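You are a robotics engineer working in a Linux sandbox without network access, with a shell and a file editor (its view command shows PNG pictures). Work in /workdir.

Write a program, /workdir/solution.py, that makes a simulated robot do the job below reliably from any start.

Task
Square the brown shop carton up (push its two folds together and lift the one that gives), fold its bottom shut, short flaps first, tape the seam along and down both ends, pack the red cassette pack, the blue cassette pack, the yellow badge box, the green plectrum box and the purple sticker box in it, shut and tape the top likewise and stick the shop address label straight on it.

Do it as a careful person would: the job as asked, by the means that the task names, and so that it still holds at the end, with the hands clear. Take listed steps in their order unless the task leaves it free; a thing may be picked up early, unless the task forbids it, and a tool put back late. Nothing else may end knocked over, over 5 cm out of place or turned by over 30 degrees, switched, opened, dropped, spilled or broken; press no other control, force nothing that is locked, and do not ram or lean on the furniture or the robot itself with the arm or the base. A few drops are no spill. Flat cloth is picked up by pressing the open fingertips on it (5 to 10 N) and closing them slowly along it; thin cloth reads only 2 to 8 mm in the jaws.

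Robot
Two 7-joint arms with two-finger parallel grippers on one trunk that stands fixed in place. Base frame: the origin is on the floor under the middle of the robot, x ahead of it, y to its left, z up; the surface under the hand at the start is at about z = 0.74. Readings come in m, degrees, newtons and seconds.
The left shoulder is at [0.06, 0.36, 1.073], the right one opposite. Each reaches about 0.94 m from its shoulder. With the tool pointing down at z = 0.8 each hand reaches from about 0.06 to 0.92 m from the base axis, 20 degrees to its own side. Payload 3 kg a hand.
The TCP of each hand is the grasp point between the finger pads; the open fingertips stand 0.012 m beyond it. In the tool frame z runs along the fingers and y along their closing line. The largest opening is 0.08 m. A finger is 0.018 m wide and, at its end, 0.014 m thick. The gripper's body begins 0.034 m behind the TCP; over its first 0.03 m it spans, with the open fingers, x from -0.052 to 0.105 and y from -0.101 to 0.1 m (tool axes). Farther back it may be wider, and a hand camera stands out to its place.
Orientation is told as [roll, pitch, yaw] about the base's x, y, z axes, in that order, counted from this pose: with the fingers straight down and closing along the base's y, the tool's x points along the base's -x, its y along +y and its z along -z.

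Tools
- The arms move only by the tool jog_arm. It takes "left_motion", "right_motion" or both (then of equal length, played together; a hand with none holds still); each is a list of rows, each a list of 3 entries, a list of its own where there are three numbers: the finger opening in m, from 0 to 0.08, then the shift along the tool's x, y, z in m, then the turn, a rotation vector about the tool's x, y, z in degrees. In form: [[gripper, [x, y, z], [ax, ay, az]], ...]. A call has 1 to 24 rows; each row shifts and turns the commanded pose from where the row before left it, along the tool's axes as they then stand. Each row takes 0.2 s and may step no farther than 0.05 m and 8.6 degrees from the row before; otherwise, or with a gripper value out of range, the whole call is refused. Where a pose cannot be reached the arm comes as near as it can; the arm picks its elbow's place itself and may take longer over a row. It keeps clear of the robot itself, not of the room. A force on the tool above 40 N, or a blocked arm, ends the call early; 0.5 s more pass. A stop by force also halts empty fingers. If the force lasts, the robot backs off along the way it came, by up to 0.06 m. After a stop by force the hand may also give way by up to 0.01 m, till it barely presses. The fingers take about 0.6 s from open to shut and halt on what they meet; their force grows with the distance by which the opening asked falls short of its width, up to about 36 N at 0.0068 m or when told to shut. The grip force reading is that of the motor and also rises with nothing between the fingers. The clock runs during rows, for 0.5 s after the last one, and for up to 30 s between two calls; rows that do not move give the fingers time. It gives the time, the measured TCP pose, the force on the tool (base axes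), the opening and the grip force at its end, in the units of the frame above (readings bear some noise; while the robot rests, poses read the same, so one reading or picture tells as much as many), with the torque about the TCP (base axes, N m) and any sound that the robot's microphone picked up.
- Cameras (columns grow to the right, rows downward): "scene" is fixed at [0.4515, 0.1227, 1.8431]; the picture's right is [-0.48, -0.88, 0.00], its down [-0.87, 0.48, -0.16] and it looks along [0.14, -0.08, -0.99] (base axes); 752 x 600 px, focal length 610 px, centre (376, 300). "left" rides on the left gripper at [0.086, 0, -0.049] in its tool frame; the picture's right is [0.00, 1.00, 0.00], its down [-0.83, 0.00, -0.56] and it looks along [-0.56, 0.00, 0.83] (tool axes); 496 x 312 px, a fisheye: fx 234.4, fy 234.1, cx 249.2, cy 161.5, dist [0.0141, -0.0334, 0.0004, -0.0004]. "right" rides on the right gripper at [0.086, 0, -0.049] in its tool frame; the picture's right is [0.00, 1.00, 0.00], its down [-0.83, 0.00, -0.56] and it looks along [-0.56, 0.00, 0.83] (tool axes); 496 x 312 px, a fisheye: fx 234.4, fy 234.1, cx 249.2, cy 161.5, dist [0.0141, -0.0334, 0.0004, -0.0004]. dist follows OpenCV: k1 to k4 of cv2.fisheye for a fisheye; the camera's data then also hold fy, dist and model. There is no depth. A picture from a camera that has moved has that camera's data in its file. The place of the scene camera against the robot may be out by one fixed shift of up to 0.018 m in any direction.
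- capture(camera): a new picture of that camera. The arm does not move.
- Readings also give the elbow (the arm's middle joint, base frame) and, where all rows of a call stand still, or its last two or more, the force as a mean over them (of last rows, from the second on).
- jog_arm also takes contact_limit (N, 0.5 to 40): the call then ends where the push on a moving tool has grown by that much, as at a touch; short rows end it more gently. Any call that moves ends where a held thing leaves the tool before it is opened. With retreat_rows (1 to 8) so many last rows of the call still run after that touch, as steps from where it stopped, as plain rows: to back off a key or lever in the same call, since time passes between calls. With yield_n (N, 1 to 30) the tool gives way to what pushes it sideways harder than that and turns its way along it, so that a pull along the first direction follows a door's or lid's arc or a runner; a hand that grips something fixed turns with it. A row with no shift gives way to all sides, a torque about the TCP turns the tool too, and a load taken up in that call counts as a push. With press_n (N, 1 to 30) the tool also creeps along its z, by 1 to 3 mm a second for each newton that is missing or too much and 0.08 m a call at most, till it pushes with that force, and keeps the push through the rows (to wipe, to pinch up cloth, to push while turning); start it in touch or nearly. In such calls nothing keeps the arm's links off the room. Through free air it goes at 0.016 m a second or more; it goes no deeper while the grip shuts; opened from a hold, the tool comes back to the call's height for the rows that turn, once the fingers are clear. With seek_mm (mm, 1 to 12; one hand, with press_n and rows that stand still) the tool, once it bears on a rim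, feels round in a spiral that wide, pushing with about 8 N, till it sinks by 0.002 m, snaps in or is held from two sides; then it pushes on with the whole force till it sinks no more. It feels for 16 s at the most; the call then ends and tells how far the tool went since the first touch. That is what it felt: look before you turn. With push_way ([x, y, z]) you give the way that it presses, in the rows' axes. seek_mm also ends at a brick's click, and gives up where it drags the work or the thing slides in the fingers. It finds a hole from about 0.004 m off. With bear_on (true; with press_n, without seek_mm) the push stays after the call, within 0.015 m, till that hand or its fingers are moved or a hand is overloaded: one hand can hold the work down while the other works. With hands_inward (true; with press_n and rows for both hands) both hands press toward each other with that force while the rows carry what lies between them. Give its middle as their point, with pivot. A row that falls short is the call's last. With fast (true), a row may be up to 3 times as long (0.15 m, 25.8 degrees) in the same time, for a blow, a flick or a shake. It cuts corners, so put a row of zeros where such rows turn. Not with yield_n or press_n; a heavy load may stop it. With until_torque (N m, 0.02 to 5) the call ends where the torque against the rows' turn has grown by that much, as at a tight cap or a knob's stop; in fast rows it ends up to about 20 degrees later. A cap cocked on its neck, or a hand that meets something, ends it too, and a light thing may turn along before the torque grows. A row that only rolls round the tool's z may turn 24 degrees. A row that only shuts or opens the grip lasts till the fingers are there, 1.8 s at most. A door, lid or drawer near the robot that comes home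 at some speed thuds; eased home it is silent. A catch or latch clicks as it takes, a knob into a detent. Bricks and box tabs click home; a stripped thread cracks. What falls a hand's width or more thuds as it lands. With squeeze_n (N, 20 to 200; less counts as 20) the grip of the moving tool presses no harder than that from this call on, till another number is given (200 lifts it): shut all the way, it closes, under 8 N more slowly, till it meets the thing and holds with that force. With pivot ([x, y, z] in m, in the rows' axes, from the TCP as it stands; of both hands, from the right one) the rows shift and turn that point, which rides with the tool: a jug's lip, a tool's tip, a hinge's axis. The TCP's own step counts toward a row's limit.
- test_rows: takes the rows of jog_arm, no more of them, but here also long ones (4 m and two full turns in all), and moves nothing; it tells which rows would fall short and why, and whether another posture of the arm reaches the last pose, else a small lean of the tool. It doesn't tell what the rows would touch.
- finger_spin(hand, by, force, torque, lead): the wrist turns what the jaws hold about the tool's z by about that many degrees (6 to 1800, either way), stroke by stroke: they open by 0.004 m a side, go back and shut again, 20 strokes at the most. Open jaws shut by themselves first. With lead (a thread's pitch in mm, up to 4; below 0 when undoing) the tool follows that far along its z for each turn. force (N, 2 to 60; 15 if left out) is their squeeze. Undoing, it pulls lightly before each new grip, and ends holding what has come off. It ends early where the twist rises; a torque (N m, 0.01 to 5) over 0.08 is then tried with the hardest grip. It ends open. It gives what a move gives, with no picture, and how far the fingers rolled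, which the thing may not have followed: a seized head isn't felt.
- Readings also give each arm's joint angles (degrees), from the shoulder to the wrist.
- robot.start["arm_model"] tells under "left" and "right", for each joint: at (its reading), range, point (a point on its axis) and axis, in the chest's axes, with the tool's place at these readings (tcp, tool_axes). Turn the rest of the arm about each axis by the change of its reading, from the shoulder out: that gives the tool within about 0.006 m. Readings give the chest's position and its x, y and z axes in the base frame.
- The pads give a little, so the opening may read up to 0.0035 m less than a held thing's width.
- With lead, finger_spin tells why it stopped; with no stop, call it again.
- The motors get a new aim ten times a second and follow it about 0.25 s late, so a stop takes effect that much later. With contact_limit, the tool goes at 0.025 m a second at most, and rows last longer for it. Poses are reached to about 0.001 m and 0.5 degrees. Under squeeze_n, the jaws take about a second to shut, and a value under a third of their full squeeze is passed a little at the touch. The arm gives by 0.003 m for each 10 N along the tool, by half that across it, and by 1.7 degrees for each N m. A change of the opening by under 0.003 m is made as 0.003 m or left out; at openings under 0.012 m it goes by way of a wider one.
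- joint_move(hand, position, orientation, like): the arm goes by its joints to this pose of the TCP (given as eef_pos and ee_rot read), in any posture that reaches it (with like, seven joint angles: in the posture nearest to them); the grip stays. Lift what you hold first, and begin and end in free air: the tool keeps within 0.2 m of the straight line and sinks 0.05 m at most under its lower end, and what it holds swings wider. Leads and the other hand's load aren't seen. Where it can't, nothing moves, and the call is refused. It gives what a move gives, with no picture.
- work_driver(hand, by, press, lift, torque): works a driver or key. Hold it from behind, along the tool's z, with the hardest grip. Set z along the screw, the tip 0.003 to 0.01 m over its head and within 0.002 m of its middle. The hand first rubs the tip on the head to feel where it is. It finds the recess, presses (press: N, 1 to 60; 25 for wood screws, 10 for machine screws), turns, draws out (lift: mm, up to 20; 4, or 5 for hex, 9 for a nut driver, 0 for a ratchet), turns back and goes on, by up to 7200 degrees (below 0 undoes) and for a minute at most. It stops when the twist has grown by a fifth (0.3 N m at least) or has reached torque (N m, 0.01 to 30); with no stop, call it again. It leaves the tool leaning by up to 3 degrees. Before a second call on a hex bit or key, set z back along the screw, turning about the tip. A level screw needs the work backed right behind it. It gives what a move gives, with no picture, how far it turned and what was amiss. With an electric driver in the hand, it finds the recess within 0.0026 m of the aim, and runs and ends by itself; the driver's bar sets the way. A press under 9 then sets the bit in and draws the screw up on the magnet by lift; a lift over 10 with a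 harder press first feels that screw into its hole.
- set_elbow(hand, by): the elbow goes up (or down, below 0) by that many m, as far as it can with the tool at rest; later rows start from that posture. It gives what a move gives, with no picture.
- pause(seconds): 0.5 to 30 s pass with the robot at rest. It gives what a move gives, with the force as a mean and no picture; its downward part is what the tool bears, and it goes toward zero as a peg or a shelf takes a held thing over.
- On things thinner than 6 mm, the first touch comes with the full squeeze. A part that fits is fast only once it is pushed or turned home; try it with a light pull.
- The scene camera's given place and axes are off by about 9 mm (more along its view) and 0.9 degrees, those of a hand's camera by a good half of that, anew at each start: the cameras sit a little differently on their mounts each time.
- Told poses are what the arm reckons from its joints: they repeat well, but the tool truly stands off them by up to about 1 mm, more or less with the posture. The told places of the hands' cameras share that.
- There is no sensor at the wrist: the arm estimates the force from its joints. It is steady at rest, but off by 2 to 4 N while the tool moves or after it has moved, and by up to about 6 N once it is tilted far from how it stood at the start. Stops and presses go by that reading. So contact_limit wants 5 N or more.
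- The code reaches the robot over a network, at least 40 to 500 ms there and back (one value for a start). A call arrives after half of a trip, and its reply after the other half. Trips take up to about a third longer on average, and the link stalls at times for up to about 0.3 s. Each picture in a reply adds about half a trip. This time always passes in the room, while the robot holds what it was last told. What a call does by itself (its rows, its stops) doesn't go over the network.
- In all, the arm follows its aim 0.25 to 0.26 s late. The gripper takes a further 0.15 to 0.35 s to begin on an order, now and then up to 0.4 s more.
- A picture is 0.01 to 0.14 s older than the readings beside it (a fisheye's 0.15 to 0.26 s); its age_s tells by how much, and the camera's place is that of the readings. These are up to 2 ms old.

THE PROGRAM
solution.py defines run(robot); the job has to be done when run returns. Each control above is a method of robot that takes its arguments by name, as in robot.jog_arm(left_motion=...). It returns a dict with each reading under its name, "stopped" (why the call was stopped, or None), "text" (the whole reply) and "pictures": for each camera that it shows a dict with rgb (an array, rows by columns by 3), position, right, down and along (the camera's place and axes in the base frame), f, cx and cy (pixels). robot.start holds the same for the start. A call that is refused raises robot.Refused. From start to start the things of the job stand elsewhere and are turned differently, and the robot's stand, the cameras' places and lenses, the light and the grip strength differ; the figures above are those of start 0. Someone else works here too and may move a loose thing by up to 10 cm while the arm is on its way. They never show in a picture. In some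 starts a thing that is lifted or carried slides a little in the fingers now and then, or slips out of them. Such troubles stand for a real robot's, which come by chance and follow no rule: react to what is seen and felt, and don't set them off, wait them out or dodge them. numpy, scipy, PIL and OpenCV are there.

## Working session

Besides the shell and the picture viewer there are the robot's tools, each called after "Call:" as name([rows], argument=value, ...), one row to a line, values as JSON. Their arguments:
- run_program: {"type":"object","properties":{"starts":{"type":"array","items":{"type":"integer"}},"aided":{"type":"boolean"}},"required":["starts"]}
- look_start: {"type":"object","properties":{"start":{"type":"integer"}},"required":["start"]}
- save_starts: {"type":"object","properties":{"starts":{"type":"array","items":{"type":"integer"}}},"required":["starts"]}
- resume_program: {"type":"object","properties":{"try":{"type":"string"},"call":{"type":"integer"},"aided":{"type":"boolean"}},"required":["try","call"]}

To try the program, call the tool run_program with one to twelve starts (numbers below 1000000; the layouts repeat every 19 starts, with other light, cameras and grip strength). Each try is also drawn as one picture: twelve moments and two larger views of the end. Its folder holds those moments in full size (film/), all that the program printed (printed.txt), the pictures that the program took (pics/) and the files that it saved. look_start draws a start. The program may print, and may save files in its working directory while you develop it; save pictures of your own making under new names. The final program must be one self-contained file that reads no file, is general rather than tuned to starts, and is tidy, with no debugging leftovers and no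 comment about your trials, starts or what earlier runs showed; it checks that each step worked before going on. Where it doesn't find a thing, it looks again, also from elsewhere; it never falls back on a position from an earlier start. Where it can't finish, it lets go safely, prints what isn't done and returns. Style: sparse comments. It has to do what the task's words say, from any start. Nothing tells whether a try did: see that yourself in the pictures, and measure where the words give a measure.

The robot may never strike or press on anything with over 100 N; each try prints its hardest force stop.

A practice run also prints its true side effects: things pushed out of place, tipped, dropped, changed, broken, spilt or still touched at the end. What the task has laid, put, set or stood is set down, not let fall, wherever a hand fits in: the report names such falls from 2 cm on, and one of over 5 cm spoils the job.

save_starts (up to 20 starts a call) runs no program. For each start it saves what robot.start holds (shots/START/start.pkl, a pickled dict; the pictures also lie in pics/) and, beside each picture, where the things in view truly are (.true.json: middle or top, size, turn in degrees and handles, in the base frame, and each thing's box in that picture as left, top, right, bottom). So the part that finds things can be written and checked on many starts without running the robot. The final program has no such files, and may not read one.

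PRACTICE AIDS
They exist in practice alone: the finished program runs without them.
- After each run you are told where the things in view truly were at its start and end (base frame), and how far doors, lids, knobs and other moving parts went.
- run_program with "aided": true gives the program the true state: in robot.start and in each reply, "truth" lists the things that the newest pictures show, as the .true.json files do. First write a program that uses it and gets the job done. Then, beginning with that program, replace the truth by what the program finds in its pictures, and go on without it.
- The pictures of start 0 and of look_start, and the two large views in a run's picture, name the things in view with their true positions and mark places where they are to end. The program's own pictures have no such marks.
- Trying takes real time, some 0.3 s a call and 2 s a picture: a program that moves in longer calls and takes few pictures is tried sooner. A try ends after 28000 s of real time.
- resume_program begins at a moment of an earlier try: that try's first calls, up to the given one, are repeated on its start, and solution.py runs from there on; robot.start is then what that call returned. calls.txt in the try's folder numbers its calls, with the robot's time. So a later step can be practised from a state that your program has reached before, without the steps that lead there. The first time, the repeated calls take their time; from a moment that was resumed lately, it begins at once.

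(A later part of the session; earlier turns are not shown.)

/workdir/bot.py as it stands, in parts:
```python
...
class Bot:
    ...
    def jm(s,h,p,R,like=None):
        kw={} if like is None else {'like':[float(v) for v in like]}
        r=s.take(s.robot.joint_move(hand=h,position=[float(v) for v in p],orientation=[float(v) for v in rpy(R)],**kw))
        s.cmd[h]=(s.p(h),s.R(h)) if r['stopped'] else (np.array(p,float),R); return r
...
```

```bash
mkdir -p /workdir/src; cd /workdir/src; cat > a_geo.py <<'E'
"""Squares, shuts, tapes, packs and labels the shop carton with two arms and their hand cameras."""
import itertools
from dataclasses import dataclass, field, replace

import cv2
import numpy as np
from scipy.spatial.transform import Rotation

X, Y, Z = np.eye(3)
HANDS = ("left", "right")
SIDE = {"left": -1, "right": 1}
OTHER = {"left": "right", "right": "left"}
TABLE = 0.74
DOWN = np.diag([-1.0, 1.0, -1.0])


class Setback(Exception):
    """A step did not go as planned."""


# ---------------------------------------------------------------- geometry


def vec(*values):
    return np.array(values, float)


def norm(v):
    return float(np.linalg.norm(v))


def unit(v):
    return np.asarray(v, float) / norm(v)


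def cos(deg):
    return np.cos(np.radians(deg))


def sin(deg):
    return np.sin(np.radians(deg))


def wrap(deg, period=360):
    return (deg + period / 2) % period - period / 2


def heading(deg):
    return vec(cos(deg), sin(deg), 0)


def bearing(v):
    return float(np.degrees(np.arctan2(v[1], v[0])))


def cross(a, b):
    return vec(a[1] * b[2] - a[2] * b[1], a[2] * b[0] - a[0] * b[2], a[0] * b[1] - a[1] * b[0])


def turn(axis, deg):
    x, y, z = unit(axis)
    k = np.array([[0, -z, y], [z, 0, -x], [-y, x, 0]])
    return np.eye(3) + sin(deg) * k + (1 - cos(deg)) * k @ k


def rotvec(R):
    return Rotation.from_matrix(R).as_rotvec(degrees=True)


def spun(v):
    return Rotation.from_rotvec(v, degrees=True).as_matrix()


def tool(roll, pitch, yaw):
    return Rotation.from_euler("xyz", [roll, pitch, yaw], degrees=True).as_matrix() @ DOWN


def aim(fingers, camera):
    """Tool axes with z along `fingers` and the hand camera on the side of `camera`."""
    z = unit(fingers)
    y = unit(cross(z, camera))
    return np.column_stack([cross(y, z), y, z])


def at_height(p, z):
    return vec(p[0], p[1], z)


# Every shape is an array of boxes; a box is its centre and its three half axes.
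CORNERS = np.array([(1, *s) for s in itertools.product((-1, 1), repeat=3)], float)


def block(xs, ys, zs):
    spans = np.array([xs, ys, zs], float)
    return np.vstack([spans.mean(1), np.diag(np.abs(spans[:, 1] - spans[:, 0]) / 2)])[None]


def disc(x, y, radius, zs, n=8):
    long, wide = radius * cos(90 / n) ** 0.33, radius * sin(90 / n)
    bar = block((-long, long), (-wide, wide), zs)
    return np.concatenate([placed(bar, vec(x, y, 0), turn(Z, 180 * i / n)) for i in range(n)])


def placed(boxes, p, R):
    out = boxes @ R.T
    out[:, 0] += p
    return out


def corners(boxes):
    return (CORNERS @ boxes).reshape(-1, 3)


def grown(boxes, by):
    out = boxes.copy()
    out[:, 1:] *= 1 + by / np.linalg.norm(boxes[:, 1:], axis=2, keepdims=True)
    return out


def struck(origin, rays, boxes):
    """Which rays meet any of the boxes."""
    inverse = (boxes[:, 1:] / (boxes[:, 1:] ** 2).sum(2, keepdims=True)).astype(np.float32)
    start = inverse @ (origin - boxes[:, 0]).astype(np.float32)[..., None]
    slow = 1 / (inverse @ rays.T.astype(np.float32) + 1e-9)
    middle, half = -start * slow, np.abs(slow)
    enter, leave = (middle - half).max(1), (middle + half).min(1)
    return ((enter < leave) & (leave > 0)).any(0)


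def gap(a, b):
    """The room between two shapes, by separating axes; below 0 where they overlap."""
    if not len(a) or not len(b):
        return np.inf
    a, b = np.repeat(a, len(b), 0), np.tile(b, (len(a), 1, 1))
    mixed = np.cross(a[:, 1:, None], b[:, None, 1:]).reshape(-1, 9, 3)
    axes = np.concatenate([a[:, 1:], b[:, 1:], mixed], 1)
    axes = axes + 1e-12
    axes /= np.linalg.norm(axes, axis=2, keepdims=True)
    apart = np.abs(axes @ (a[:, 0] - b[:, 0])[..., None])[..., 0]
    spans = np.concatenate([a[:, 1:], b[:, 1:]], 1).transpose(0, 2, 1)
    return float((apart - np.abs(axes @ spans).sum(2)).max(1).min())


def hand_shape(p, R, opening):
    w = opening / 2
    parts = [
        block((-0.02, 0.02), (-0.103, 0.103), (-0.11, -0.034)),
        block((-0.052, -0.02), (-0.016, 0.016), (-0.08, -0.045)),
        block((0.02, 0.105), (-0.017, 0.017), (-0.09, -0.053)),
        block((-0.044, 0.044), (-0.044, 0.044), (-0.22, -0.11)),
    ]
    for s in (-1, 1):
        parts.append(block((-0.009, 0.009), (s * w, s * (w + 0.0145)), (-0.008, 0.012)))
        parts.append(block((-0.011, 0.011), (s * w, s * (w + 0.026)), (-0.034, -0.008)))
    return placed(np.concatenate(parts), p, R)


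def limb(a, b, radius):
    axes = aim(b - a, vec(0.3, 0.5, 0.81))
    half = norm(b - a) / 2
    return placed(block((-radius, radius), (-radius, radius), (-half, half)), (a + b) / 2, axes)
E
cat > b_things.py <<'E'
from a_geo import *
# ---------------------------------------------------------------- the things of the job

ITEMS = {
    "red": ("red cassette pack", (0.109, 0.051, 0.070)),
    "blue": ("blue cassette pack", (0.109, 0.051, 0.070)),
    "yellow": ("yellow badge box", (0.070, 0.046, 0.034)),
    "green": ("green plectrum box", (0.056, 0.040, 0.026)),
    "purple": ("purple sticker box", (0.060, 0.044, 0.030)),
}
CARD = 0.003
FLAP = 0.08
UPRIGHT, LYING, UPTURNED = 0, 1, 2
GUN_RED = np.concatenate([block((-0.1535, -0.022), (-0.028, -0.006), (0.012, 0.046)),
                          disc(0.036, 0.009, 0.038, (0.052, 0.054))])
GUN_BODY = np.concatenate([block((-0.154, -0.02), (-0.03, -0.004), (0, 0.047)),
                           block((-0.02, 0.092), (-0.047, 0.064), (0, 0.058)),
                           block((0.08, 0.154), (-0.063, -0.015), (0, 0.058))])
FEEDER = block((-0.059, 0.059), (-0.06, 0.06), (0, 0.075))
LABEL = block((-0.057, 0.057), (-0.038, 0.038), (0.0747, 0.0753))


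@dataclass
class Thing:
    """A rigid thing on the table; its pose is x, y and yaw."""
    shape: np.ndarray
    pose: np.ndarray

    @property
    def foot(self):
        return at_height(self.pose, TABLE)

    @property
    def size(self):
        return 2 * np.diag(self.shape[0, 1:])

    def boxes(self, pose=None):
        pose = self.pose if pose is None else pose
        return placed(self.shape, at_height(pose, TABLE), turn(Z, pose[2]))


def brick(size):
    return block((-size[0] / 2, size[0] / 2), (-size[1] / 2, size[1] / 2), (0, size[2]))


@dataclass
class Carton:
    """Its pose is x, y, yaw, the angle of its corners, and how far each flap is folded in.

    Flaps count left, right, back, front, first at the bottom and then at the top. The place is
    that of its middle once it is square; `roll` counts quarter turns away from upright.
    """
    pose: np.ndarray
    roll: int = LYING
    sealed: bool = False

    @property
    def u(self):
        return heading(self.pose[2])

    @property
    def v(self):
        return heading(self.pose[2] + 90)

    @property
    def centre(self):
        height = 0.083 if self.roll % 2 else 0.05 if self.sealed and self.roll == UPRIGHT else 0.128
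        return at_height(self.pose, TABLE + height)

    def moved(self, x, y, yaw):
        return replace(self, pose=np.r_[x, y, yaw, self.pose[3:]])

    def boxes(self, pose=None):
        pose = self.pose if pose is None else pose
        side = vec(cos(pose[3]), -sin(pose[3]), 0)
        ends = vec(-sin(pose[3]), -cos(pose[3]), 0)
        front = 0.08 * Y
        middles = np.array([front - 0.11 * X + 0.08 * side, front + 0.11 * X + 0.08 * side,
                            front + 0.16 * side, front])
        along = np.array([0.08 * side, 0.08 * side, 0.11 * X, 0.11 * X])
        out = np.array([ends, -ends, -Y, Y])
        hinge = vec(0.044, 0.044, 0.048, 0.048)[:, None] * Z
        half = CARD / 2
        parts = [np.stack([middles + half * out, along, hinge, half * out], 1)]
        for end, angles in ((-1, pose[4:8, None]), (1, pose[8:12, None])):
            rise = end * cos(angles) * Z - sin(angles) * out
            face = end * sin(angles) * Z + cos(angles) * out
            centres = middles + end * hinge + FLAP / 2 * rise + half * face
            parts.append(np.stack([centres, 0.98 * along, FLAP / 2 * rise, half * face], 1))
        axes = turn(Z, pose[2]) @ turn(X, -90 * self.roll)
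        return placed(np.concatenate(parts), at_height(pose, self.centre[2]), axes)


def flat_carton(x, y, yaw):
    return Carton(np.r_[x, y, yaw, 2.0, np.zeros(8)])
E
cat > c_see.py <<'E'
from b_things import *
# ---------------------------------------------------------------- seeing

# hue, hue tolerance, least and most saturation, once the table is made grey
COLOURS = {
    "card": (33, 9, 0.28, 1.0),
    "tape": (29, 8, 0.76, 1.0),
    "red": (2, 13, 0.3, 1.0),
    "yellow": (48, 8, 0.55, 1.0),
    "green": (127, 28, 0.22, 1.0),
    "blue": (222, 16, 0.3, 1.0),
    "purple": (267, 20, 0.25, 1.0),
}
MOUNT_SIGMA = vec(0.003, 0.003, 0.003, 0.35, 0.35, 0.35)


class Lens:
    """A hand camera: its fisheye, the error of its mount and its colour cast."""

    def __init__(self, picture):
        self.focal = vec(picture["f"], picture["fy"])
        self.middle = vec(picture["cx"], picture["cy"])
        self.dist = np.array(picture["dist"])
        self.mount = np.zeros(6)
        self.grey = None
        rows, columns = np.shape(picture["rgb"])[:2]
        flat = (np.dstack(np.meshgrid(np.arange(columns), np.arange(rows))) - self.middle) / self.focal
        radius = np.linalg.norm(flat, axis=2) + 1e-9
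        angles = np.linspace(0, 1.4, 400)
        angle = np.interp(radius, self.bent(angles), angles)
        self.rays = np.dstack([flat * (np.sin(angle) / radius)[..., None], np.cos(angle)])
        self.field = angle < 1.05

    def bent(self, angle):
        return angle * np.polyval([*self.dist[::-1], 1], angle ** 2)


class View:
    """A picture taken at rest, with the robot's own parts masked out."""

    def __init__(self, picture, lens, robot_shape, edge):
        self.lens = lens
        self.told = np.array(picture["position"]), np.array([picture[k] for k in ("right", "down", "along")])
        self.origin, axes = self.stance()
        self.rays = lens.rays @ axes
        self.ground = self.on_plane(TABLE)
        x, y = self.ground[..., 0], self.ground[..., 1]
        self.over_table = (x > np.polyval(edge, y)) & (x < 1.05) & (y > -0.8) & (y < 0.62)
        coarse = self.rays[1::3, 1::3]
        hidden = struck(self.origin, coarse.reshape(-1, 3), robot_shape).reshape(coarse.shape[:2])
        hidden = cv2.resize(cv2.dilate(hidden.astype(np.uint8), np.ones((3, 3))), x.shape[::-1])
        self.clear = lens.field & (hidden == 0)
        rgb = cv2.GaussianBlur(np.asarray(picture["rgb"], np.float32), (0, 0), 0.7)
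        self.rgb = rgb / self.table_colour(rgb)
        self.hue, self.sat, self.value = cv2.split(cv2.cvtColor(self.rgb, cv2.COLOR_RGB2HSV))
        self.masks = {}

    def table_colour(self, rgb):
        pixels = rgb[self.clear & self.over_table][::7] + 1
        grey, spread = self.lens.grey, 0.15
        if grey is None:
            grey, spread = np.float32([110, 102, 88]), 0.3
        for limit in (spread, 0.12):
            ratio = pixels / grey
            plain = (ratio.min(1) > (1 - limit) * ratio.max(1)) & (ratio[:, 1] > 0.35)
            if plain.sum() > 800:
                grey = np.median(pixels[plain], axis=0)
        if self.lens.grey is None:
            self.lens.grey = grey
        return grey

    def stance(self, mount=None):
        mount = self.lens.mount if mount is None else mount
        position, axes = self.told
        return position + mount[:3] @ axes, spun(mount[3:]) @ axes

    def project(self, points, mount=None):
        origin, axes = self.stance(mount)
        q = (points - origin) @ axes.T
        radius = np.hypot(q[..., 0], q[..., 1]) + 1e-12
        angle = np.minimum(np.arctan2(radius, q[..., 2]), 1.4)
        return self.lens.middle + self.lens.focal * q[..., :2] * (self.lens.bent(angle) / radius)[..., None]

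    def on_plane(self, z):
        return self.origin + self.rays * ((z - self.origin[2]) / np.minimum(self.rays[..., 2:], -1e-3))

    def mask(self, colour):
        if colour not in self.masks:
            if colour == "table":
                found = (self.sat < 0.22) & (self.value > 0.3)
            elif colour == "black":
                found = (self.value < 0.36) & (self.value * self.sat < 0.14)
            elif colour == "white":
                found = (self.sat < 0.2) & (self.value > 1.3)
            else:
                hue, tolerance, least, most = COLOURS[colour]
                found = (np.abs(wrap(self.hue - hue)) < tolerance) & (self.sat > least) & (self.sat <= most)
                found &= self.value * self.sat > 0.08
            self.masks[colour] = found & self.clear
        return self.masks[colour]

    def tint(self, colour):
        """A picture, linear in the pixels, that is high on the colour and low on the table."""
        if colour in ("black", "white"):
            return self.rgb.mean(2) * (1 if colour == "white" else -1)
        pure = cv2.cvtColor(np.float32([[[COLOURS[colour][0], 1, 1]]]), cv2.COLOR_HSV2RGB)[0, 0]
        return self.rgb @ unit(pure - pure.mean()).astype(np.float32)

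    def backdrop(self, colour):
        if colour == "white":
            return (self.mask("table") | self.mask("black")) & ~self.mask("white")
        if colour == "black":
            return self.mask("table") & ~self.mask("white") & ~self.mask("black")
        return self.mask("table")

    def sample(self, image, pixels):
        pixels = pixels.astype(np.float32)
        return cv2.remap(image.astype(np.float32), pixels[..., 0], pixels[..., 1], cv2.INTER_LINEAR)

    def evidence(self, boxes, colour, margin):
        """Rays near the shape, with +1 where the colour shows and -1 where the backdrop does."""
        weight = (self.mask(colour) & self.over_table).astype(np.float32) - self.backdrop(colour)
        points = corners(boxes)
        middle = (points.min(0) + points.max(0)) / 2
        radius = np.linalg.norm(points - middle, axis=1).max() + margin
        away = norm(middle - self.origin)
        cone = np.sqrt(1 - min(radius / away, 0.97) ** 2)
        near = (self.rays @ unit(middle - self.origin) > cone) & (weight != 0)
        step = max(1, int(np.sqrt(near.sum() / 2500)))
        near = near[::step, ::step]
        return self.rays[::step, ::step][near], weight[::step, ::step][near] * step ** 2

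    def outline(self, boxes):
        """Points on the silhouette: their box, their place in it, their pixel and its outward normal."""
        origin = self.stance()[0]
        owners, spots = [], []
        for index, box in enumerate(boxes):
            away = norm(box[0] - origin)
            for axis in range(3):
                count = int(round(2 * norm(box[1 + axis]) / away * self.lens.focal[0] / 4))
                along = (2 * np.arange(count) + 1) / max(count, 1) - 1
                for signs in itertools.product((-1.0, 1.0), repeat=2):
                    spot = np.insert(np.tile(signs, (count, 1)), axis, along, axis=1)
                    spots.append(np.column_stack([np.ones(count), spot]))
                    owners.append(np.tile([index, axis], (count, 1)))
        spots, (owner, axis) = np.concatenate(spots), np.concatenate(owners).T
        points = np.einsum("ni,nij->nj", spots, boxes[owner])
        sight = points - origin
        across = np.cross(sight, boxes[owner, 1 + axis])
        across *= 2e-4 / (np.linalg.norm(across, axis=1, keepdims=True) + 1e-12)
        sign = np.sign(np.einsum("nj,nj->n", across, points - boxes[owner, 0]))[:, None]
        keep = ~struck(origin, sight + sign * across, boxes) & ~struck(origin, sight + 15 * sign * across, boxes)
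        pixels = self.project(points[keep])
        tangent = self.project(points[keep] + 0.01 * boxes[owner, 1 + axis][keep]) - pixels
        normal = tangent[:, ::-1] * (1, -1) / (np.linalg.norm(tangent, axis=1, keepdims=True) + 1e-12)
        outward = self.project((points + sign * across)[keep]) - pixels
        return owner[keep], spots[keep], pixels, normal * np.sign((normal * outward).sum(1))[:, None]

    def trace(self, boxes, colour, reach):
        """Finds the picture's edge across the silhouette; gives the points for which there is one."""
        owner, spots, pixels, normal = self.outline(boxes)
        if not len(owner):
            return owner, spots, pixels, normal
        steps = np.arange(-reach - 3, reach + 3.1, 0.5)
        line = pixels[:, None] + steps[:, None] * normal[:, None]
        inside = self.sample(self.mask(colour), line)[:, 1:-11] > 0.5
        outside = self.sample(self.backdrop(colour), line)[:, 11:-1] > 0.5
        tint = self.sample(self.tint(colour), line)
        drop = tint[:, :-4] - tint[:, 4:]
        before, peak, after = drop[:, 3:-5], drop[:, 4:-4], drop[:, 5:-3]
        edge = inside & outside & (peak >= before) & (peak > after) & (peak > 0.02)
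        best = np.where(edge, peak / (1 + (steps[6:-6] / reach) ** 2), 0).argmax(1)
        rows = np.arange(len(best))
        a, b, c = before[rows, best], peak[rows, best], after[rows, best]
        offset = steps[6:-6][best] + 0.25 * (a - c) / np.minimum(a - 2 * b + c, -1e-6)
        found = edge[rows, best]
        return owner[found], spots[found], (pixels + offset[:, None] * normal)[found], normal[found]


def misses(view, traced, boxes, mount=None):
    owner, spots, pixels, normal = traced
    points = np.einsum("ni,nij->nj", spots, boxes[owner])
    return ((view.project(points, mount) - pixels) * normal).sum(1)


def adjust(residual, x, prior, sigma, scale):
    """Robust least squares with a prior; gives the estimate and its standard errors."""
    free = np.flatnonzero(sigma)
    x, error = x.copy(), sigma.copy()
    for _ in range(3):
        r = residual(x)
        slopes = np.column_stack([(residual(x + 0.01 * sigma * (np.arange(len(x)) == i)) - r) * 100 for i in free])
        weighted = slopes / (1 + (r / scale) ** 2)[:, None] ** 2
        spread = np.linalg.inv(weighted.T @ slopes + np.eye(len(free)))
        x[free] -= sigma[free] * (spread @ (weighted.T @ r + (x - prior)[free] / sigma[free]))
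        error[free] = sigma[free] * np.sqrt(np.diag(spread))
    return x, error


def snap(model, x, prior, sigma, views, colour):
    """Pulls a model's silhouette onto the edges in the views."""
    for reach, scale in ((7, 5), (4, 2.5), (3, 1.3)):
        traces = [view.trace(model(x), colour, reach) for view in views]

        def residual(p):
            boxes = model(p)
            return np.concatenate([misses(v, t, boxes) for v, t in zip(views, traces)])

        x, error = adjust(residual, x, prior, sigma, scale)
    return x, error


class Cover:
    """Scores how well a shape covers one colour in some views."""

    def __init__(self, views, boxes, colour, margin):
        self.data = [(view.origin, *view.evidence(boxes, colour, margin)) for view in views]
        self.total = sum(weight[weight > 0].sum() for _, _, weight in self.data) + 1

    def counts(self, boxes):
        met = np.concatenate([weight[struck(origin, rays, boxes)] for origin, rays, weight in self.data])
        return met[met > 0].sum(), -met[met < 0].sum()

    def score(self, boxes):
        good, bad = self.counts(boxes)
        return (good - bad) / self.total

    def climb(self, model, x, sigma, rounds=4):
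        prior, scale = x, np.where(sigma > 0, sigma, 1)

        def worth(p):
            return self.score(model(p)) - 0.001 * (((p - prior) / scale) ** 2).sum()

        best = worth(x)
        for size in 0.5 ** np.arange(1, rounds + 1):
            for _ in range(6):
                before = best
                for i, sign in itertools.product(np.flatnonzero(sigma), (1, -1)):
                    trial = x + sign * size * sigma * (np.arange(len(x)) == i)
                    value = worth(trial)
                    if value > best:
                        x, best = trial, value
                if best < before + 1e-3:
                    break
        return x, best


def blobs(view, colour, z, area):
    """Places, on the plane z, of the patches of a colour that could be a thing of that area."""
    found = (view.mask(colour) & view.over_table).astype(np.uint8)
    found = cv2.morphologyEx(cv2.morphologyEx(found, cv2.MORPH_CLOSE, np.ones((3, 3))), cv2.MORPH_OPEN, np.ones((3, 3)))
    count, labels = cv2.connectedComponents(found)
    points = view.on_plane(z)
    cell = ((points - view.origin) ** 2).sum(2) / view.lens.focal.prod()
    out = []
    for i in range(1, count):
        weight = cell[labels == i]
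        if 0.2 * area < weight.sum() < 5 * area:
            out.append(np.average(points[labels == i], axis=0, weights=weight))
    return out


def calibrate(sightings, lenses):
    """Fits both camera mounts together with things seen from several sides: (thing, colour, views)."""
    x = np.concatenate([lens.mount for lens in lenses] + [thing.pose[:3] for thing, _, _ in sightings])
    sigma = np.concatenate([MOUNT_SIGMA] * 2 + [vec(0.02, 0.02, 10)] * len(sightings))
    prior = np.r_[np.zeros(12), x[12:]]
    for reach, scale in ((7, 6), (5, 3), (3, 1.5), (3, 1.0)):
        traces = [[v.trace(thing.boxes(), colour, reach) for v in views] for thing, colour, views in sightings]

        def residual(p):
            out = []
            for (thing, _, views), traced, pose in zip(sightings, traces, p[12:].reshape(-1, 3)):
                boxes = thing.boxes(np.r_[pose, thing.pose[3:]])
                out += [misses(v, t, boxes, p[:12].reshape(2, 6)[lenses.index(v.lens)]) for v, t in zip(views, traced)]
            return np.concatenate(out)

        x, _ = adjust(residual, x, prior, sigma, scale)
        for lens, mount in zip(lenses, x[:12].reshape(2, 6)):
            lens.mount = mount
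        for (thing, _, _), pose in zip(sightings, x[12:].reshape(-1, 3)):
            thing.pose[:3] = pose
    return residual(x)
E
cat > /workdir/tsee.py <<'E'
import sys,pickle,time; sys.path.insert(0,'/workdir/src')
from c_see import *
np.set_printoptions(linewidth=200,suppress=True,precision=4)
def body(r):
    o=[]
    for h in HANDS:
        p=np.array(r[h+'_eef_pos']); R=tool(*r[h+'_ee_rot']); o+=[hand_shape(p,R,r[h+'_width']),limb(p-0.22*R[:,2],np.array(r[h+'_elbow']),0.06)]
    return np.concatenate(o)
def load(k,run='078'):
    d=pickle.load(open(f'/workdir/runs/{run}_start{k}/data.pkl','rb')); L={}
    V=[]
    for e in d['D']:
        h=e['hand']; L.setdefault(h,None); L[h]=L[h] or Lens(e['pic']); V.append(View(e['pic'],L[h],body(e['r']),[0,0.25]))
    return d,L,V
def draw(v,items,s=2):
    im=np.clip(v.rgb*110,0,255); im[~v.clear]*=0.5; im=cv2.resize(im.astype(np.uint8),None,fx=s,fy=s,interpolation=cv2.INTER_CUBIC)
    for boxes,col in items:
        for P,c in ((v.outline(boxes)[2],(0,255,255)),(v.trace(boxes,col,3)[2],(255,0,255))):
            for p in P: cv2.circle(im,tuple(np.round((p+0.5)*s-0.5).astype(int).tolist()),1 if c[0]==0 else 0,c,-1)
    return im
def save(im,f='/workdir/v/a.png'): cv2.imwrite(f,np.ascontiguousarray(im[...,::-1]))
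def truecarton(T):
    t=T['inside']; return flat_carton(*(np.array(t['top'])+0.042*heading(t['yaw']+90))[:2],t['yaw'])
if __name__=='__main__':
    for k in range(19,27):
        d,L,V=load(k); c=truecarton(d['T']); p0=c.pose.copy(); t=time.time()
        r=calibrate([(c,'card',V)],[L['left'],L['right']])
        print(k,(c.pose-p0)[:3]*[1000,1000,1],'n',len(r),'med',np.median(r).round(2),'mad',np.median(abs(r)).round(2),(L['left'].mount*[1e3,1e3,1e3,1,1,1]).round(2),(L['right'].mount*[1e3,1e3,1e3,1,1,1]).round(2),round(time.time()-t,1))
        if k==22: save(np.vstack([np.hstack([draw(v,[(c.boxes(),'card')]) for v in V[i:i+2]]) for i in (2,4)]))
E
cd /workdir; python3 tsee.py
```

```text
19 [-0.4447  0.6306  0.2293] n 1001 med -0.07 mad 0.32 [-7.81  2.15 11.31  0.51 -0.18  0.06] [ 1.15 -0.29 -0.76 -0.19 -0.54 -0.08] 0.2
20 [ 1.1017 -1.0232 -0.1689] n 1089 med 0.0 mad 0.31 [-0.2   0.71  9.53 -0.19 -0.53 -0.52] [-2.59  0.74 -1.61  0.31 -0.33 -0.28] 0.2
21 [-1.162  -0.2636  0.5296] n 932 med -0.07 mad 0.37 [-1.4   3.55  1.77 -0.08 -0.06  0.46] [-0.22 -1.01  0.96  0.54  0.04 -0.26] 0.2
22 [-0.3472  0.1783 -0.1058] n 1016 med -0.08 mad 0.34 [ 4.34  2.37 -1.55  0.69  0.11 -0.08] [-2.61  2.16  7.78 -0.13 -0.   -0.25] 0.2
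23 [-0.1259  1.4434 -0.5606] n 989 med -0.07 mad 0.32 [-0.11  1.1   1.03  0.15 -0.15  0.18] [-4.65 -0.59 -6.32  0.03 -0.16  0.14] 0.2
24 [-0.8911  0.6155  0.5305] n 905 med -0.09 mad 0.3 [-0.85  0.24  5.28  0.13 -0.47  0.31] [-1.61  1.55  6.61  0.34 -0.42  0.26] 0.2
25 [ 1.1137 -0.8476 -0.6948] n 1318 med -0.08 mad 0.33 [ 0.01  3.6   7.97 -0.08 -0.19 -0.3 ] [ 1.16 -0.15  3.47  0.19  0.02 -0.59] 0.2
26 [-0.9271  0.1078  0.1434] n 995 med -0.07 mad 0.35 [ 3.54  0.98  4.11 -0.55 -0.36 -0.29] [-0.06 -2.88  9.2  -0.27 -0.15  0.41] 0.2
```

View /workdir/v/a.png

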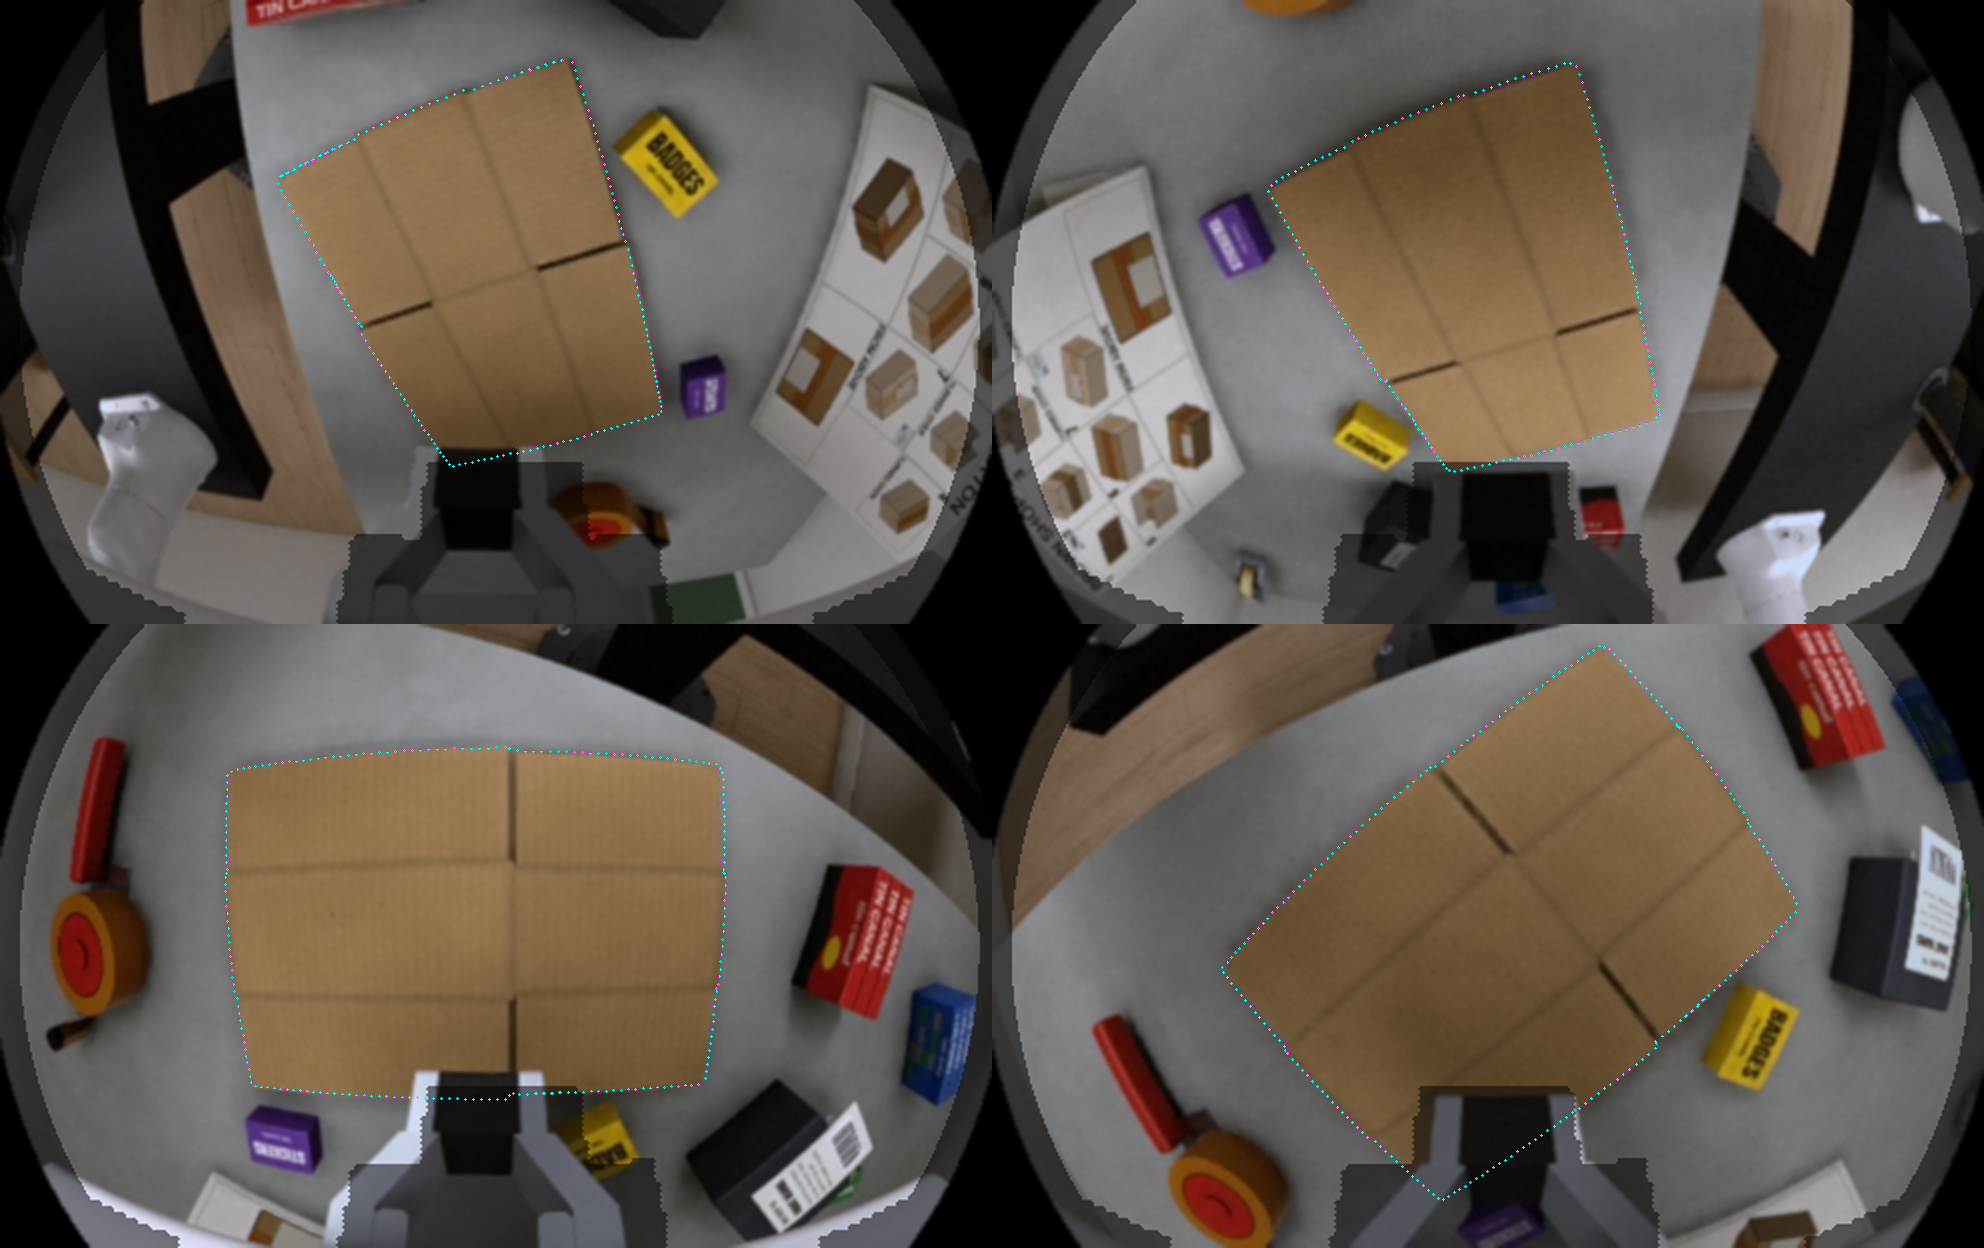

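```bash
cd /workdir; cat > /tmp/m.py <<'E'
import sys; sys.path.insert(0,'/workdir')
from tsee import *
O=[]
for k in range(19,27):
    d,L,V=load(k); c=truecarton(d['T']); LL=[L['left'],L['right']]
    calibrate([(c,'card',V)],LL)
    tr=[v.trace(c.boxes(),'card',3) for v in V]
    def model(p):
        b=c.boxes(np.r_[p[12:15],c.pose[3:]]); m=at_height(p[12:15],0.743)+0.08*c.u
        S=np.eye(3)+p[15]/0.19*np.outer(c.u,c.u)+p[16]/0.126*np.outer(c.v,c.v)
        b[:,0]-=m; b=placed(b,m,S); return b
    def res(p):
        b=model(p); return np.concatenate([misses(v,t,b,p[:12].reshape(2,6)[LL.index(v.lens)])+p[17] for v,t in zip(V,tr)])
    x=np.r_[LL[0].mount,LL[1].mount,c.pose[:3],0,0,0]; pr=x.copy(); pr[:12]=0; ms=vec(.003,.003,.006,.35,.35,.35)
    for i in range(3): x,e=adjust(res,x,pr,np.r_[ms,ms,.02,.02,10,.005,.005,1e-4],1.0)
    print(k,(x[15:17]*1000).round(2),(e[15:17]*1000).round(2),x[17].round(2),(x[[2,8]]*1000).round(1),(e[:12]*np.tile([1e3,1e3,1e3,1,1,1],2)).round(2),np.median(abs(res(x))).round(2)); O.append(np.r_[x[15:17],x[[2,8]]])
    if k==22:
        R=[]
        for v,t in zip(V,tr):
            P=np.einsum('ni,nij->nj',t[1],c.boxes()[t[0]])-at_height(c.pose,0); r=misses(v,t,c.boxes()); R.append(np.column_stack([P@c.u,P@c.v,r]))
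        R=np.vstack(R)
        for s in (-1,1): print([R[(s*R[:,1]>.12)&(abs(R[:,0]-u)<.024),2].mean().round(2) for u in np.arange(-.086,.27,.048)])
        for s in (-1,1): print([R[(s*(R[:,0]-.08)>.18)&(abs(R[:,1]-u)<.02),2].mean().round(2) for u in np.arange(-.1,.11,.04)])
print(np.mean(O,0)*1000)
E
python3 /tmp/m.py
```

```text
19 [-0.35  1.18] [0.24 0.18] 0.0 [ 9.8 -2.9] [0.7  0.81 0.48 0.11 0.09 0.06 0.82 0.85 0.54 0.12 0.1  0.08] 0.19
20 [-0.76  0.85] [0.21 0.17] 0.0 [ 9.  -2.9] [0.59 0.91 0.47 0.13 0.08 0.07 0.63 0.96 0.51 0.13 0.09 0.08] 0.2
21 [-0.63  0.7 ] [0.28 0.2 ] -0.0 [1.  0.5] [0.71 0.91 0.57 0.12 0.09 0.08 0.74 0.9  0.57 0.12 0.09 0.08] 0.24
22 [-0.38  1.16] [0.25 0.19] -0.0 [-3.1  6.2] [0.62 0.86 0.52 0.12 0.08 0.06 0.76 0.91 0.54 0.12 0.1  0.09] 0.2
[np.float64(0.07), np.float64(-0.11), np.float64(-0.17), np.float64(-0.27), np.float64(-0.26), np.float64(-0.24), np.float64(-0.21), np.float64(0.05)]
[np.float64(0.05), np.float64(-0.14), np.float64(-0.4), np.float64(-0.42), np.float64(-0.47), np.float64(-0.47), np.float64(-0.63), np.float64(-0.33)]
[np.float64(0.78), np.float64(0.56), np.float64(-0.19), np.float64(-0.21), np.float64(0.38), np.float64(0.47)]
[np.float64(0.88), np.float64(0.76), np.float64(0.32), np.float64(0.19), np.float64(0.66), np.float64(0.75)]
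23 [-0.64  0.83] [0.24 0.18] -0.0 [ 0.1 -7.6] [0.63 0.84 0.5  0.12 0.08 0.06 0.91 0.83 0.56 0.11 0.11 0.09] 0.19
24 [-0.17  1.09] [0.27 0.2 ] 0.0 [4.  5.8] [0.63 0.96 0.53 0.14 0.08 0.05 0.9  0.84 0.57 0.11 0.11 0.09] 0.21
25 [0.14 1.33] [0.19 0.15] 0.0 [5.9 1.1] [0.57 0.85 0.42 0.12 0.07 0.06 0.59 0.93 0.44 0.12 0.08 0.07] 0.26
26 [-0.75  0.99] [0.24 0.17] -0.0 [3.1 8.3] [0.64 0.88 0.49 0.13 0.08 0.05 0.93 0.69 0.52 0.1  0.12 0.09] 0.19
[-0.4413  1.0164  3.7222  1.0527]
```

```bash
cd /workdir/src; python3 - <<'E'
import re
s=open('b_things.py').read()
s=s.replace("FLAP = 0.08\n","FLAP = 0.081\n").replace("0.98 * along, FLAP","along * vec(0.962, 0.962, 0.973, 0.973)[:, None], FLAP")
s=s.replace("""            parts.append(np.stack([centres, along * vec(0.962, 0.962, 0.973, 0.973)[:, None], FLAP / 2 * rise, half * face], 1))
""","""            parts.append(np.stack([centres, narrow * along, FLAP / 2 * rise, half * face], 1))
""").replace("        half = CARD / 2\n","        narrow = vec(0.962, 0.962, 0.973, 0.973)[:, None]\n        half = CARD / 2\n")
open('b_things.py','w').write(s)
s=open('c_see.py').read()
s=s.replace("vec(0.003, 0.003, 0.003, 0.35","vec(0.003, 0.003, 0.006, 0.35")
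s=s.replace('''        """Rays near the shape, with +1 where the colour shows and -1 where the backdrop does."""''','''        """Rays near the shape, their weight (+1 on the colour, -1 on the backdrop) and their pixel count."""''')
s=s.replace("> cone) & (weight != 0)","> cone) & self.clear")
s=s.replace("return self.rays[::step, ::step][near], weight[::step, ::step][near] * step ** 2","return self.rays[::step, ::step][near], weight[::step, ::step][near], step ** 2")
a=s.index("class Cover:"); b=s.index("    def climb(")
s=s[:a]+'''class Cover:
    """Scores how well a shape covers one colour in some views."""

    def __init__(self, views, boxes, colour, margin):
        self.data = [(view.origin, *view.evidence(boxes, colour, margin)) for view in views]
        self.total = sum((weight > 0).sum() * area for _, _, weight, area in self.data) + 1

    def counts(self, boxes):
        """Pixels within the shape: of the colour, of the backdrop, and in all."""
        total = np.zeros(3)
        for origin, rays, weight, area in self.data:
            met = weight[struck(origin, rays, boxes)]
            total += area * vec((met > 0).sum(), (met < 0).sum(), len(met))
        return total

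    def score(self, boxes):
        good, bad, _ = self.counts(boxes)
        return (good - bad) / self.total

    def match(self, boxes):
        """Near 1 where the shape is filled with the colour and little of it lies just outside."""
        good, bad, seen = self.counts(boxes)
        spill = self.counts(grown(boxes, 0.012))[0] - good
        return (good - bad - spill) / max(seen, 120)

'''+s[b:]
s=s.replace("def calibrate(",'''def find(shapes, colour, views, yaws, allowed=lambda thing: True):
    """The best fit of any of the shapes to the patches of a colour, and how well it matches."""
    span = np.ptp(corners(shapes[0]), axis=0)
    area = min(span[0] * span[1], 4 * np.prod(np.linalg.norm(shapes[0][:, 1:3], axis=2), axis=1).sum())
    places = []
    for view in views:
        for p in blobs(view, colour, TABLE + corners(shapes[0])[:, 2].max() * 0.75, area):
            if all(norm(p - q) > 0.025 for q in places):
                places.append(p)
    best, best_match = None, 0
    sigma = vec(0.02 + 0.1 * span[0], 0.02 + 0.1 * span[0], 25)
    for p in places:
        cover = Cover(views, Thing(shapes[0], np.r_[p[:2], 0]).boxes(), colour, 0.04)
        for shape in shapes:
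            trials = [Thing(shape, np.r_[p[:2], yaw]) for yaw in yaws]
            thing = max(trials, key=lambda t: cover.score(t.boxes()))
            thing.pose, _ = cover.climb(thing.boxes, thing.pose, sigma)
            match = cover.match(thing.boxes())
            if match > best_match and allowed(thing):
                best, best_match = thing, match
    if best:
        best.pose, _ = snap(best.boxes, best.pose, best.pose, vec(0.005, 0.005, 5), views, colour)
    return best, best_match


def table_edge(views):
    """The table's near edge, as x over y."""
    xs, ys = np.arange(0.1, 0.6, 0.004), np.arange(-0.56, 0.42, 0.02)
    grid = np.dstack([*np.meshgrid(xs, ys), np.full((len(ys), len(xs)), TABLE)])
    points = []
    for view in views:
        bare = view.sample(view.mask("table"), view.project(grid)) > 0.5
        run = cv2.erode(bare.astype(np.uint8), np.ones((1, 9)), anchor=(0, 0))
        points += [(y, xs[row.argmax()]) for y, row in zip(ys, run) if row.any() and row.argmax()]
    if len(points) < 10:
        raise Setback("the table's edge is not in view")
    y, x = np.array(points).T
    lines = [(slope, at) for slope in np.arange(-0.2, 0.2, 0.01) for at in xs]
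    near = max((np.abs(np.polyval(line, y) - x) < 0.008 for line in lines), key=np.sum)
    return np.polyfit(y[near], x[near], 1)


def calibrate(''')
open('c_see.py','w').write(s)
E
cd /workdir; sed -i 's/def load(k,run=.078.):/def load(k,run="078",edge=[0,0.25],L=None):/; s/L={}$/L=L or {}/; s/body(e\[.r.\]),\[0,0.25\]/grown(body(e["r"]),0.003),edge/' tsee.py
cat > /tmp/m.py <<'E'
import sys; sys.path.insert(0,'/workdir')
from tsee import *
GUNH=placed(GUN_RED,vec(-0.036,-0.009,0),np.eye(3))
for k in range(19,27):
    t0=time.time(); d,L,V=load(k); T=d['T']; e=table_edge(V[:2]); d,L,V=load(k,edge=e)
    c,m=find([block((-.19,.19),(-.128,.128),(0,.009))],'card',V[:2],range(-170,0,20))
    c=flat_carton(*(c.foot-0.08*heading(c.pose[2]))[:2],c.pose[2]); p0=c.pose.copy()
    calibrate([(c,'card',V[:4])],[L['left'],L['right']]); d,L,V=load(k,edge=e,L=L)
    o=f"{k} edge {e.round(3)} carton {m:.2f} {((p0-c.pose)[:3]*[1e3,1e3,1]).round()} {((c.pose-truecarton(T).pose)[:3]*[1e3,1e3,1]).round(1)}\n   "
    er=lambda th,t,per=180:f"{(th.pose[0]-t['centre'][0])*1e3:.0f},{(th.pose[1]-t['centre'][1])*1e3:.0f},{wrap(th.pose[2]-t['yaw'],per):.0f} "
    g,m=find([GUNH],'red',V[:4],range(-180,180,20)); g=Thing(GUN_RED,np.r_[(g.foot-turn(Z,g.pose[2])@vec(.036,.009,0))[:2],g.pose[2]]); D=[(g.boxes(),'red')]
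    o+=f"gun {m:.2f} "+(er(g,T['red tape gun'],360) if 'red tape gun' in T else str(g.pose))
    for col,(n,sz) in ITEMS.items():
        th,m=find([brick(sz)],col,V[:4],range(0,180,22),lambda t:gap(t.boxes(),g.boxes())>0)
        o+=f"|{col} {m:.2f} "+(er(th,T[n]) if th else '-')
        if th: D.append((th.boxes(),col))
    f,m=find([FEEDER],'black',V[:4],range(0,90,22)); o+=f"|feeder {m:.2f} "+(er(f,T['label feeder'],90) if f and 'label feeder' in T else '-')
    if f: D.append((f.boxes(),'black'))
    l,m=find([LABEL],'white',V[:4],range(0,180,22),lambda t:norm(t.foot-f.foot)<0.05); o+=f"|label {m:.2f} "+(er(l,T['shop address label'],90) if l else '-')
    if l: D.append((l.boxes(),'white'))
    print(o,round(time.time()-t0,1))
    if k==23: save(np.vstack([np.hstack([draw(v,D) for v in V[i:i+2]]) for i in (0,2)]))
E
python3 /tmp/m.py
```

```text
19 edge [-0.014  0.316] carton 0.93 [-1. -1.  1.] [-0.2  0.6  0.3]
   gun 0.85 3,3,-1 |red 0.86 -0,1,-1 |blue 0.87 0,0,1 |yellow 0.96 1,1,1 |green 0.00 -|purple 0.71 0,1,0 |feeder 0.05 -|label 0.29 34,-3,1  1.3Traceback (most recent call last):
  File "/tmp/m.py", line 19, in <module>
    l,m=find([LABEL],'white',V[:4],range(0,180,22),lambda t:norm(t.foot-f.foot)<0.05); o+=f"|label {m:.2f} "+(er(l,T['shop address label'],90) if l else '-')
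        ~~~~^^^^^^^^^^^^^^^^^^^^^^^^^^^^^^^^^^^^^^^^^^^^^^^^^^^^^^^^^^^^^^^^^^^^^^^^^
  File "/workdir/src/c_see.py", line 291, in find
    if match > best_match and allowed(thing):
                              ~~~~~~~^^^^^^^
  File "/tmp/m.py", line 19, in <lambda>
    l,m=find([LABEL],'white',V[:4],range(0,180,22),lambda t:norm(t.foot-f.foot)<0.05); o+=f"|label {m:.2f} "+(er(l,T['shop address label'],90) if l else '-')
                                                                        ^^^^^^
AttributeError: 'NoneType' object has no attribute 'foot'
```

```bash
cd /workdir; cat > /tmp/m2.py <<'E'
import sys; sys.path.insert(0,'/workdir')
from tsee import *
rows=[]
for k in range(19,27):
    d,L,V=load(k); T=d['T']; P=np.array(T['shop address label']['centre']); row=[]
    for v in V:
        q=v.project(P).round().astype(int); im=np.clip(v.rgb*110,0,255).astype(np.uint8); m=im.copy(); m[v.mask('black')]=(0,0,200); m[v.mask('white')]=(255,255,0)
        for a in (im,m): row.append(cv2.getRectSubPix(a,(130,110),(float(q[0]),float(q[1]))))
    rows.append(np.hstack(row))
save(np.vstack(rows))
E
python3 /tmp/m2.py
```

```text
(no output)
```

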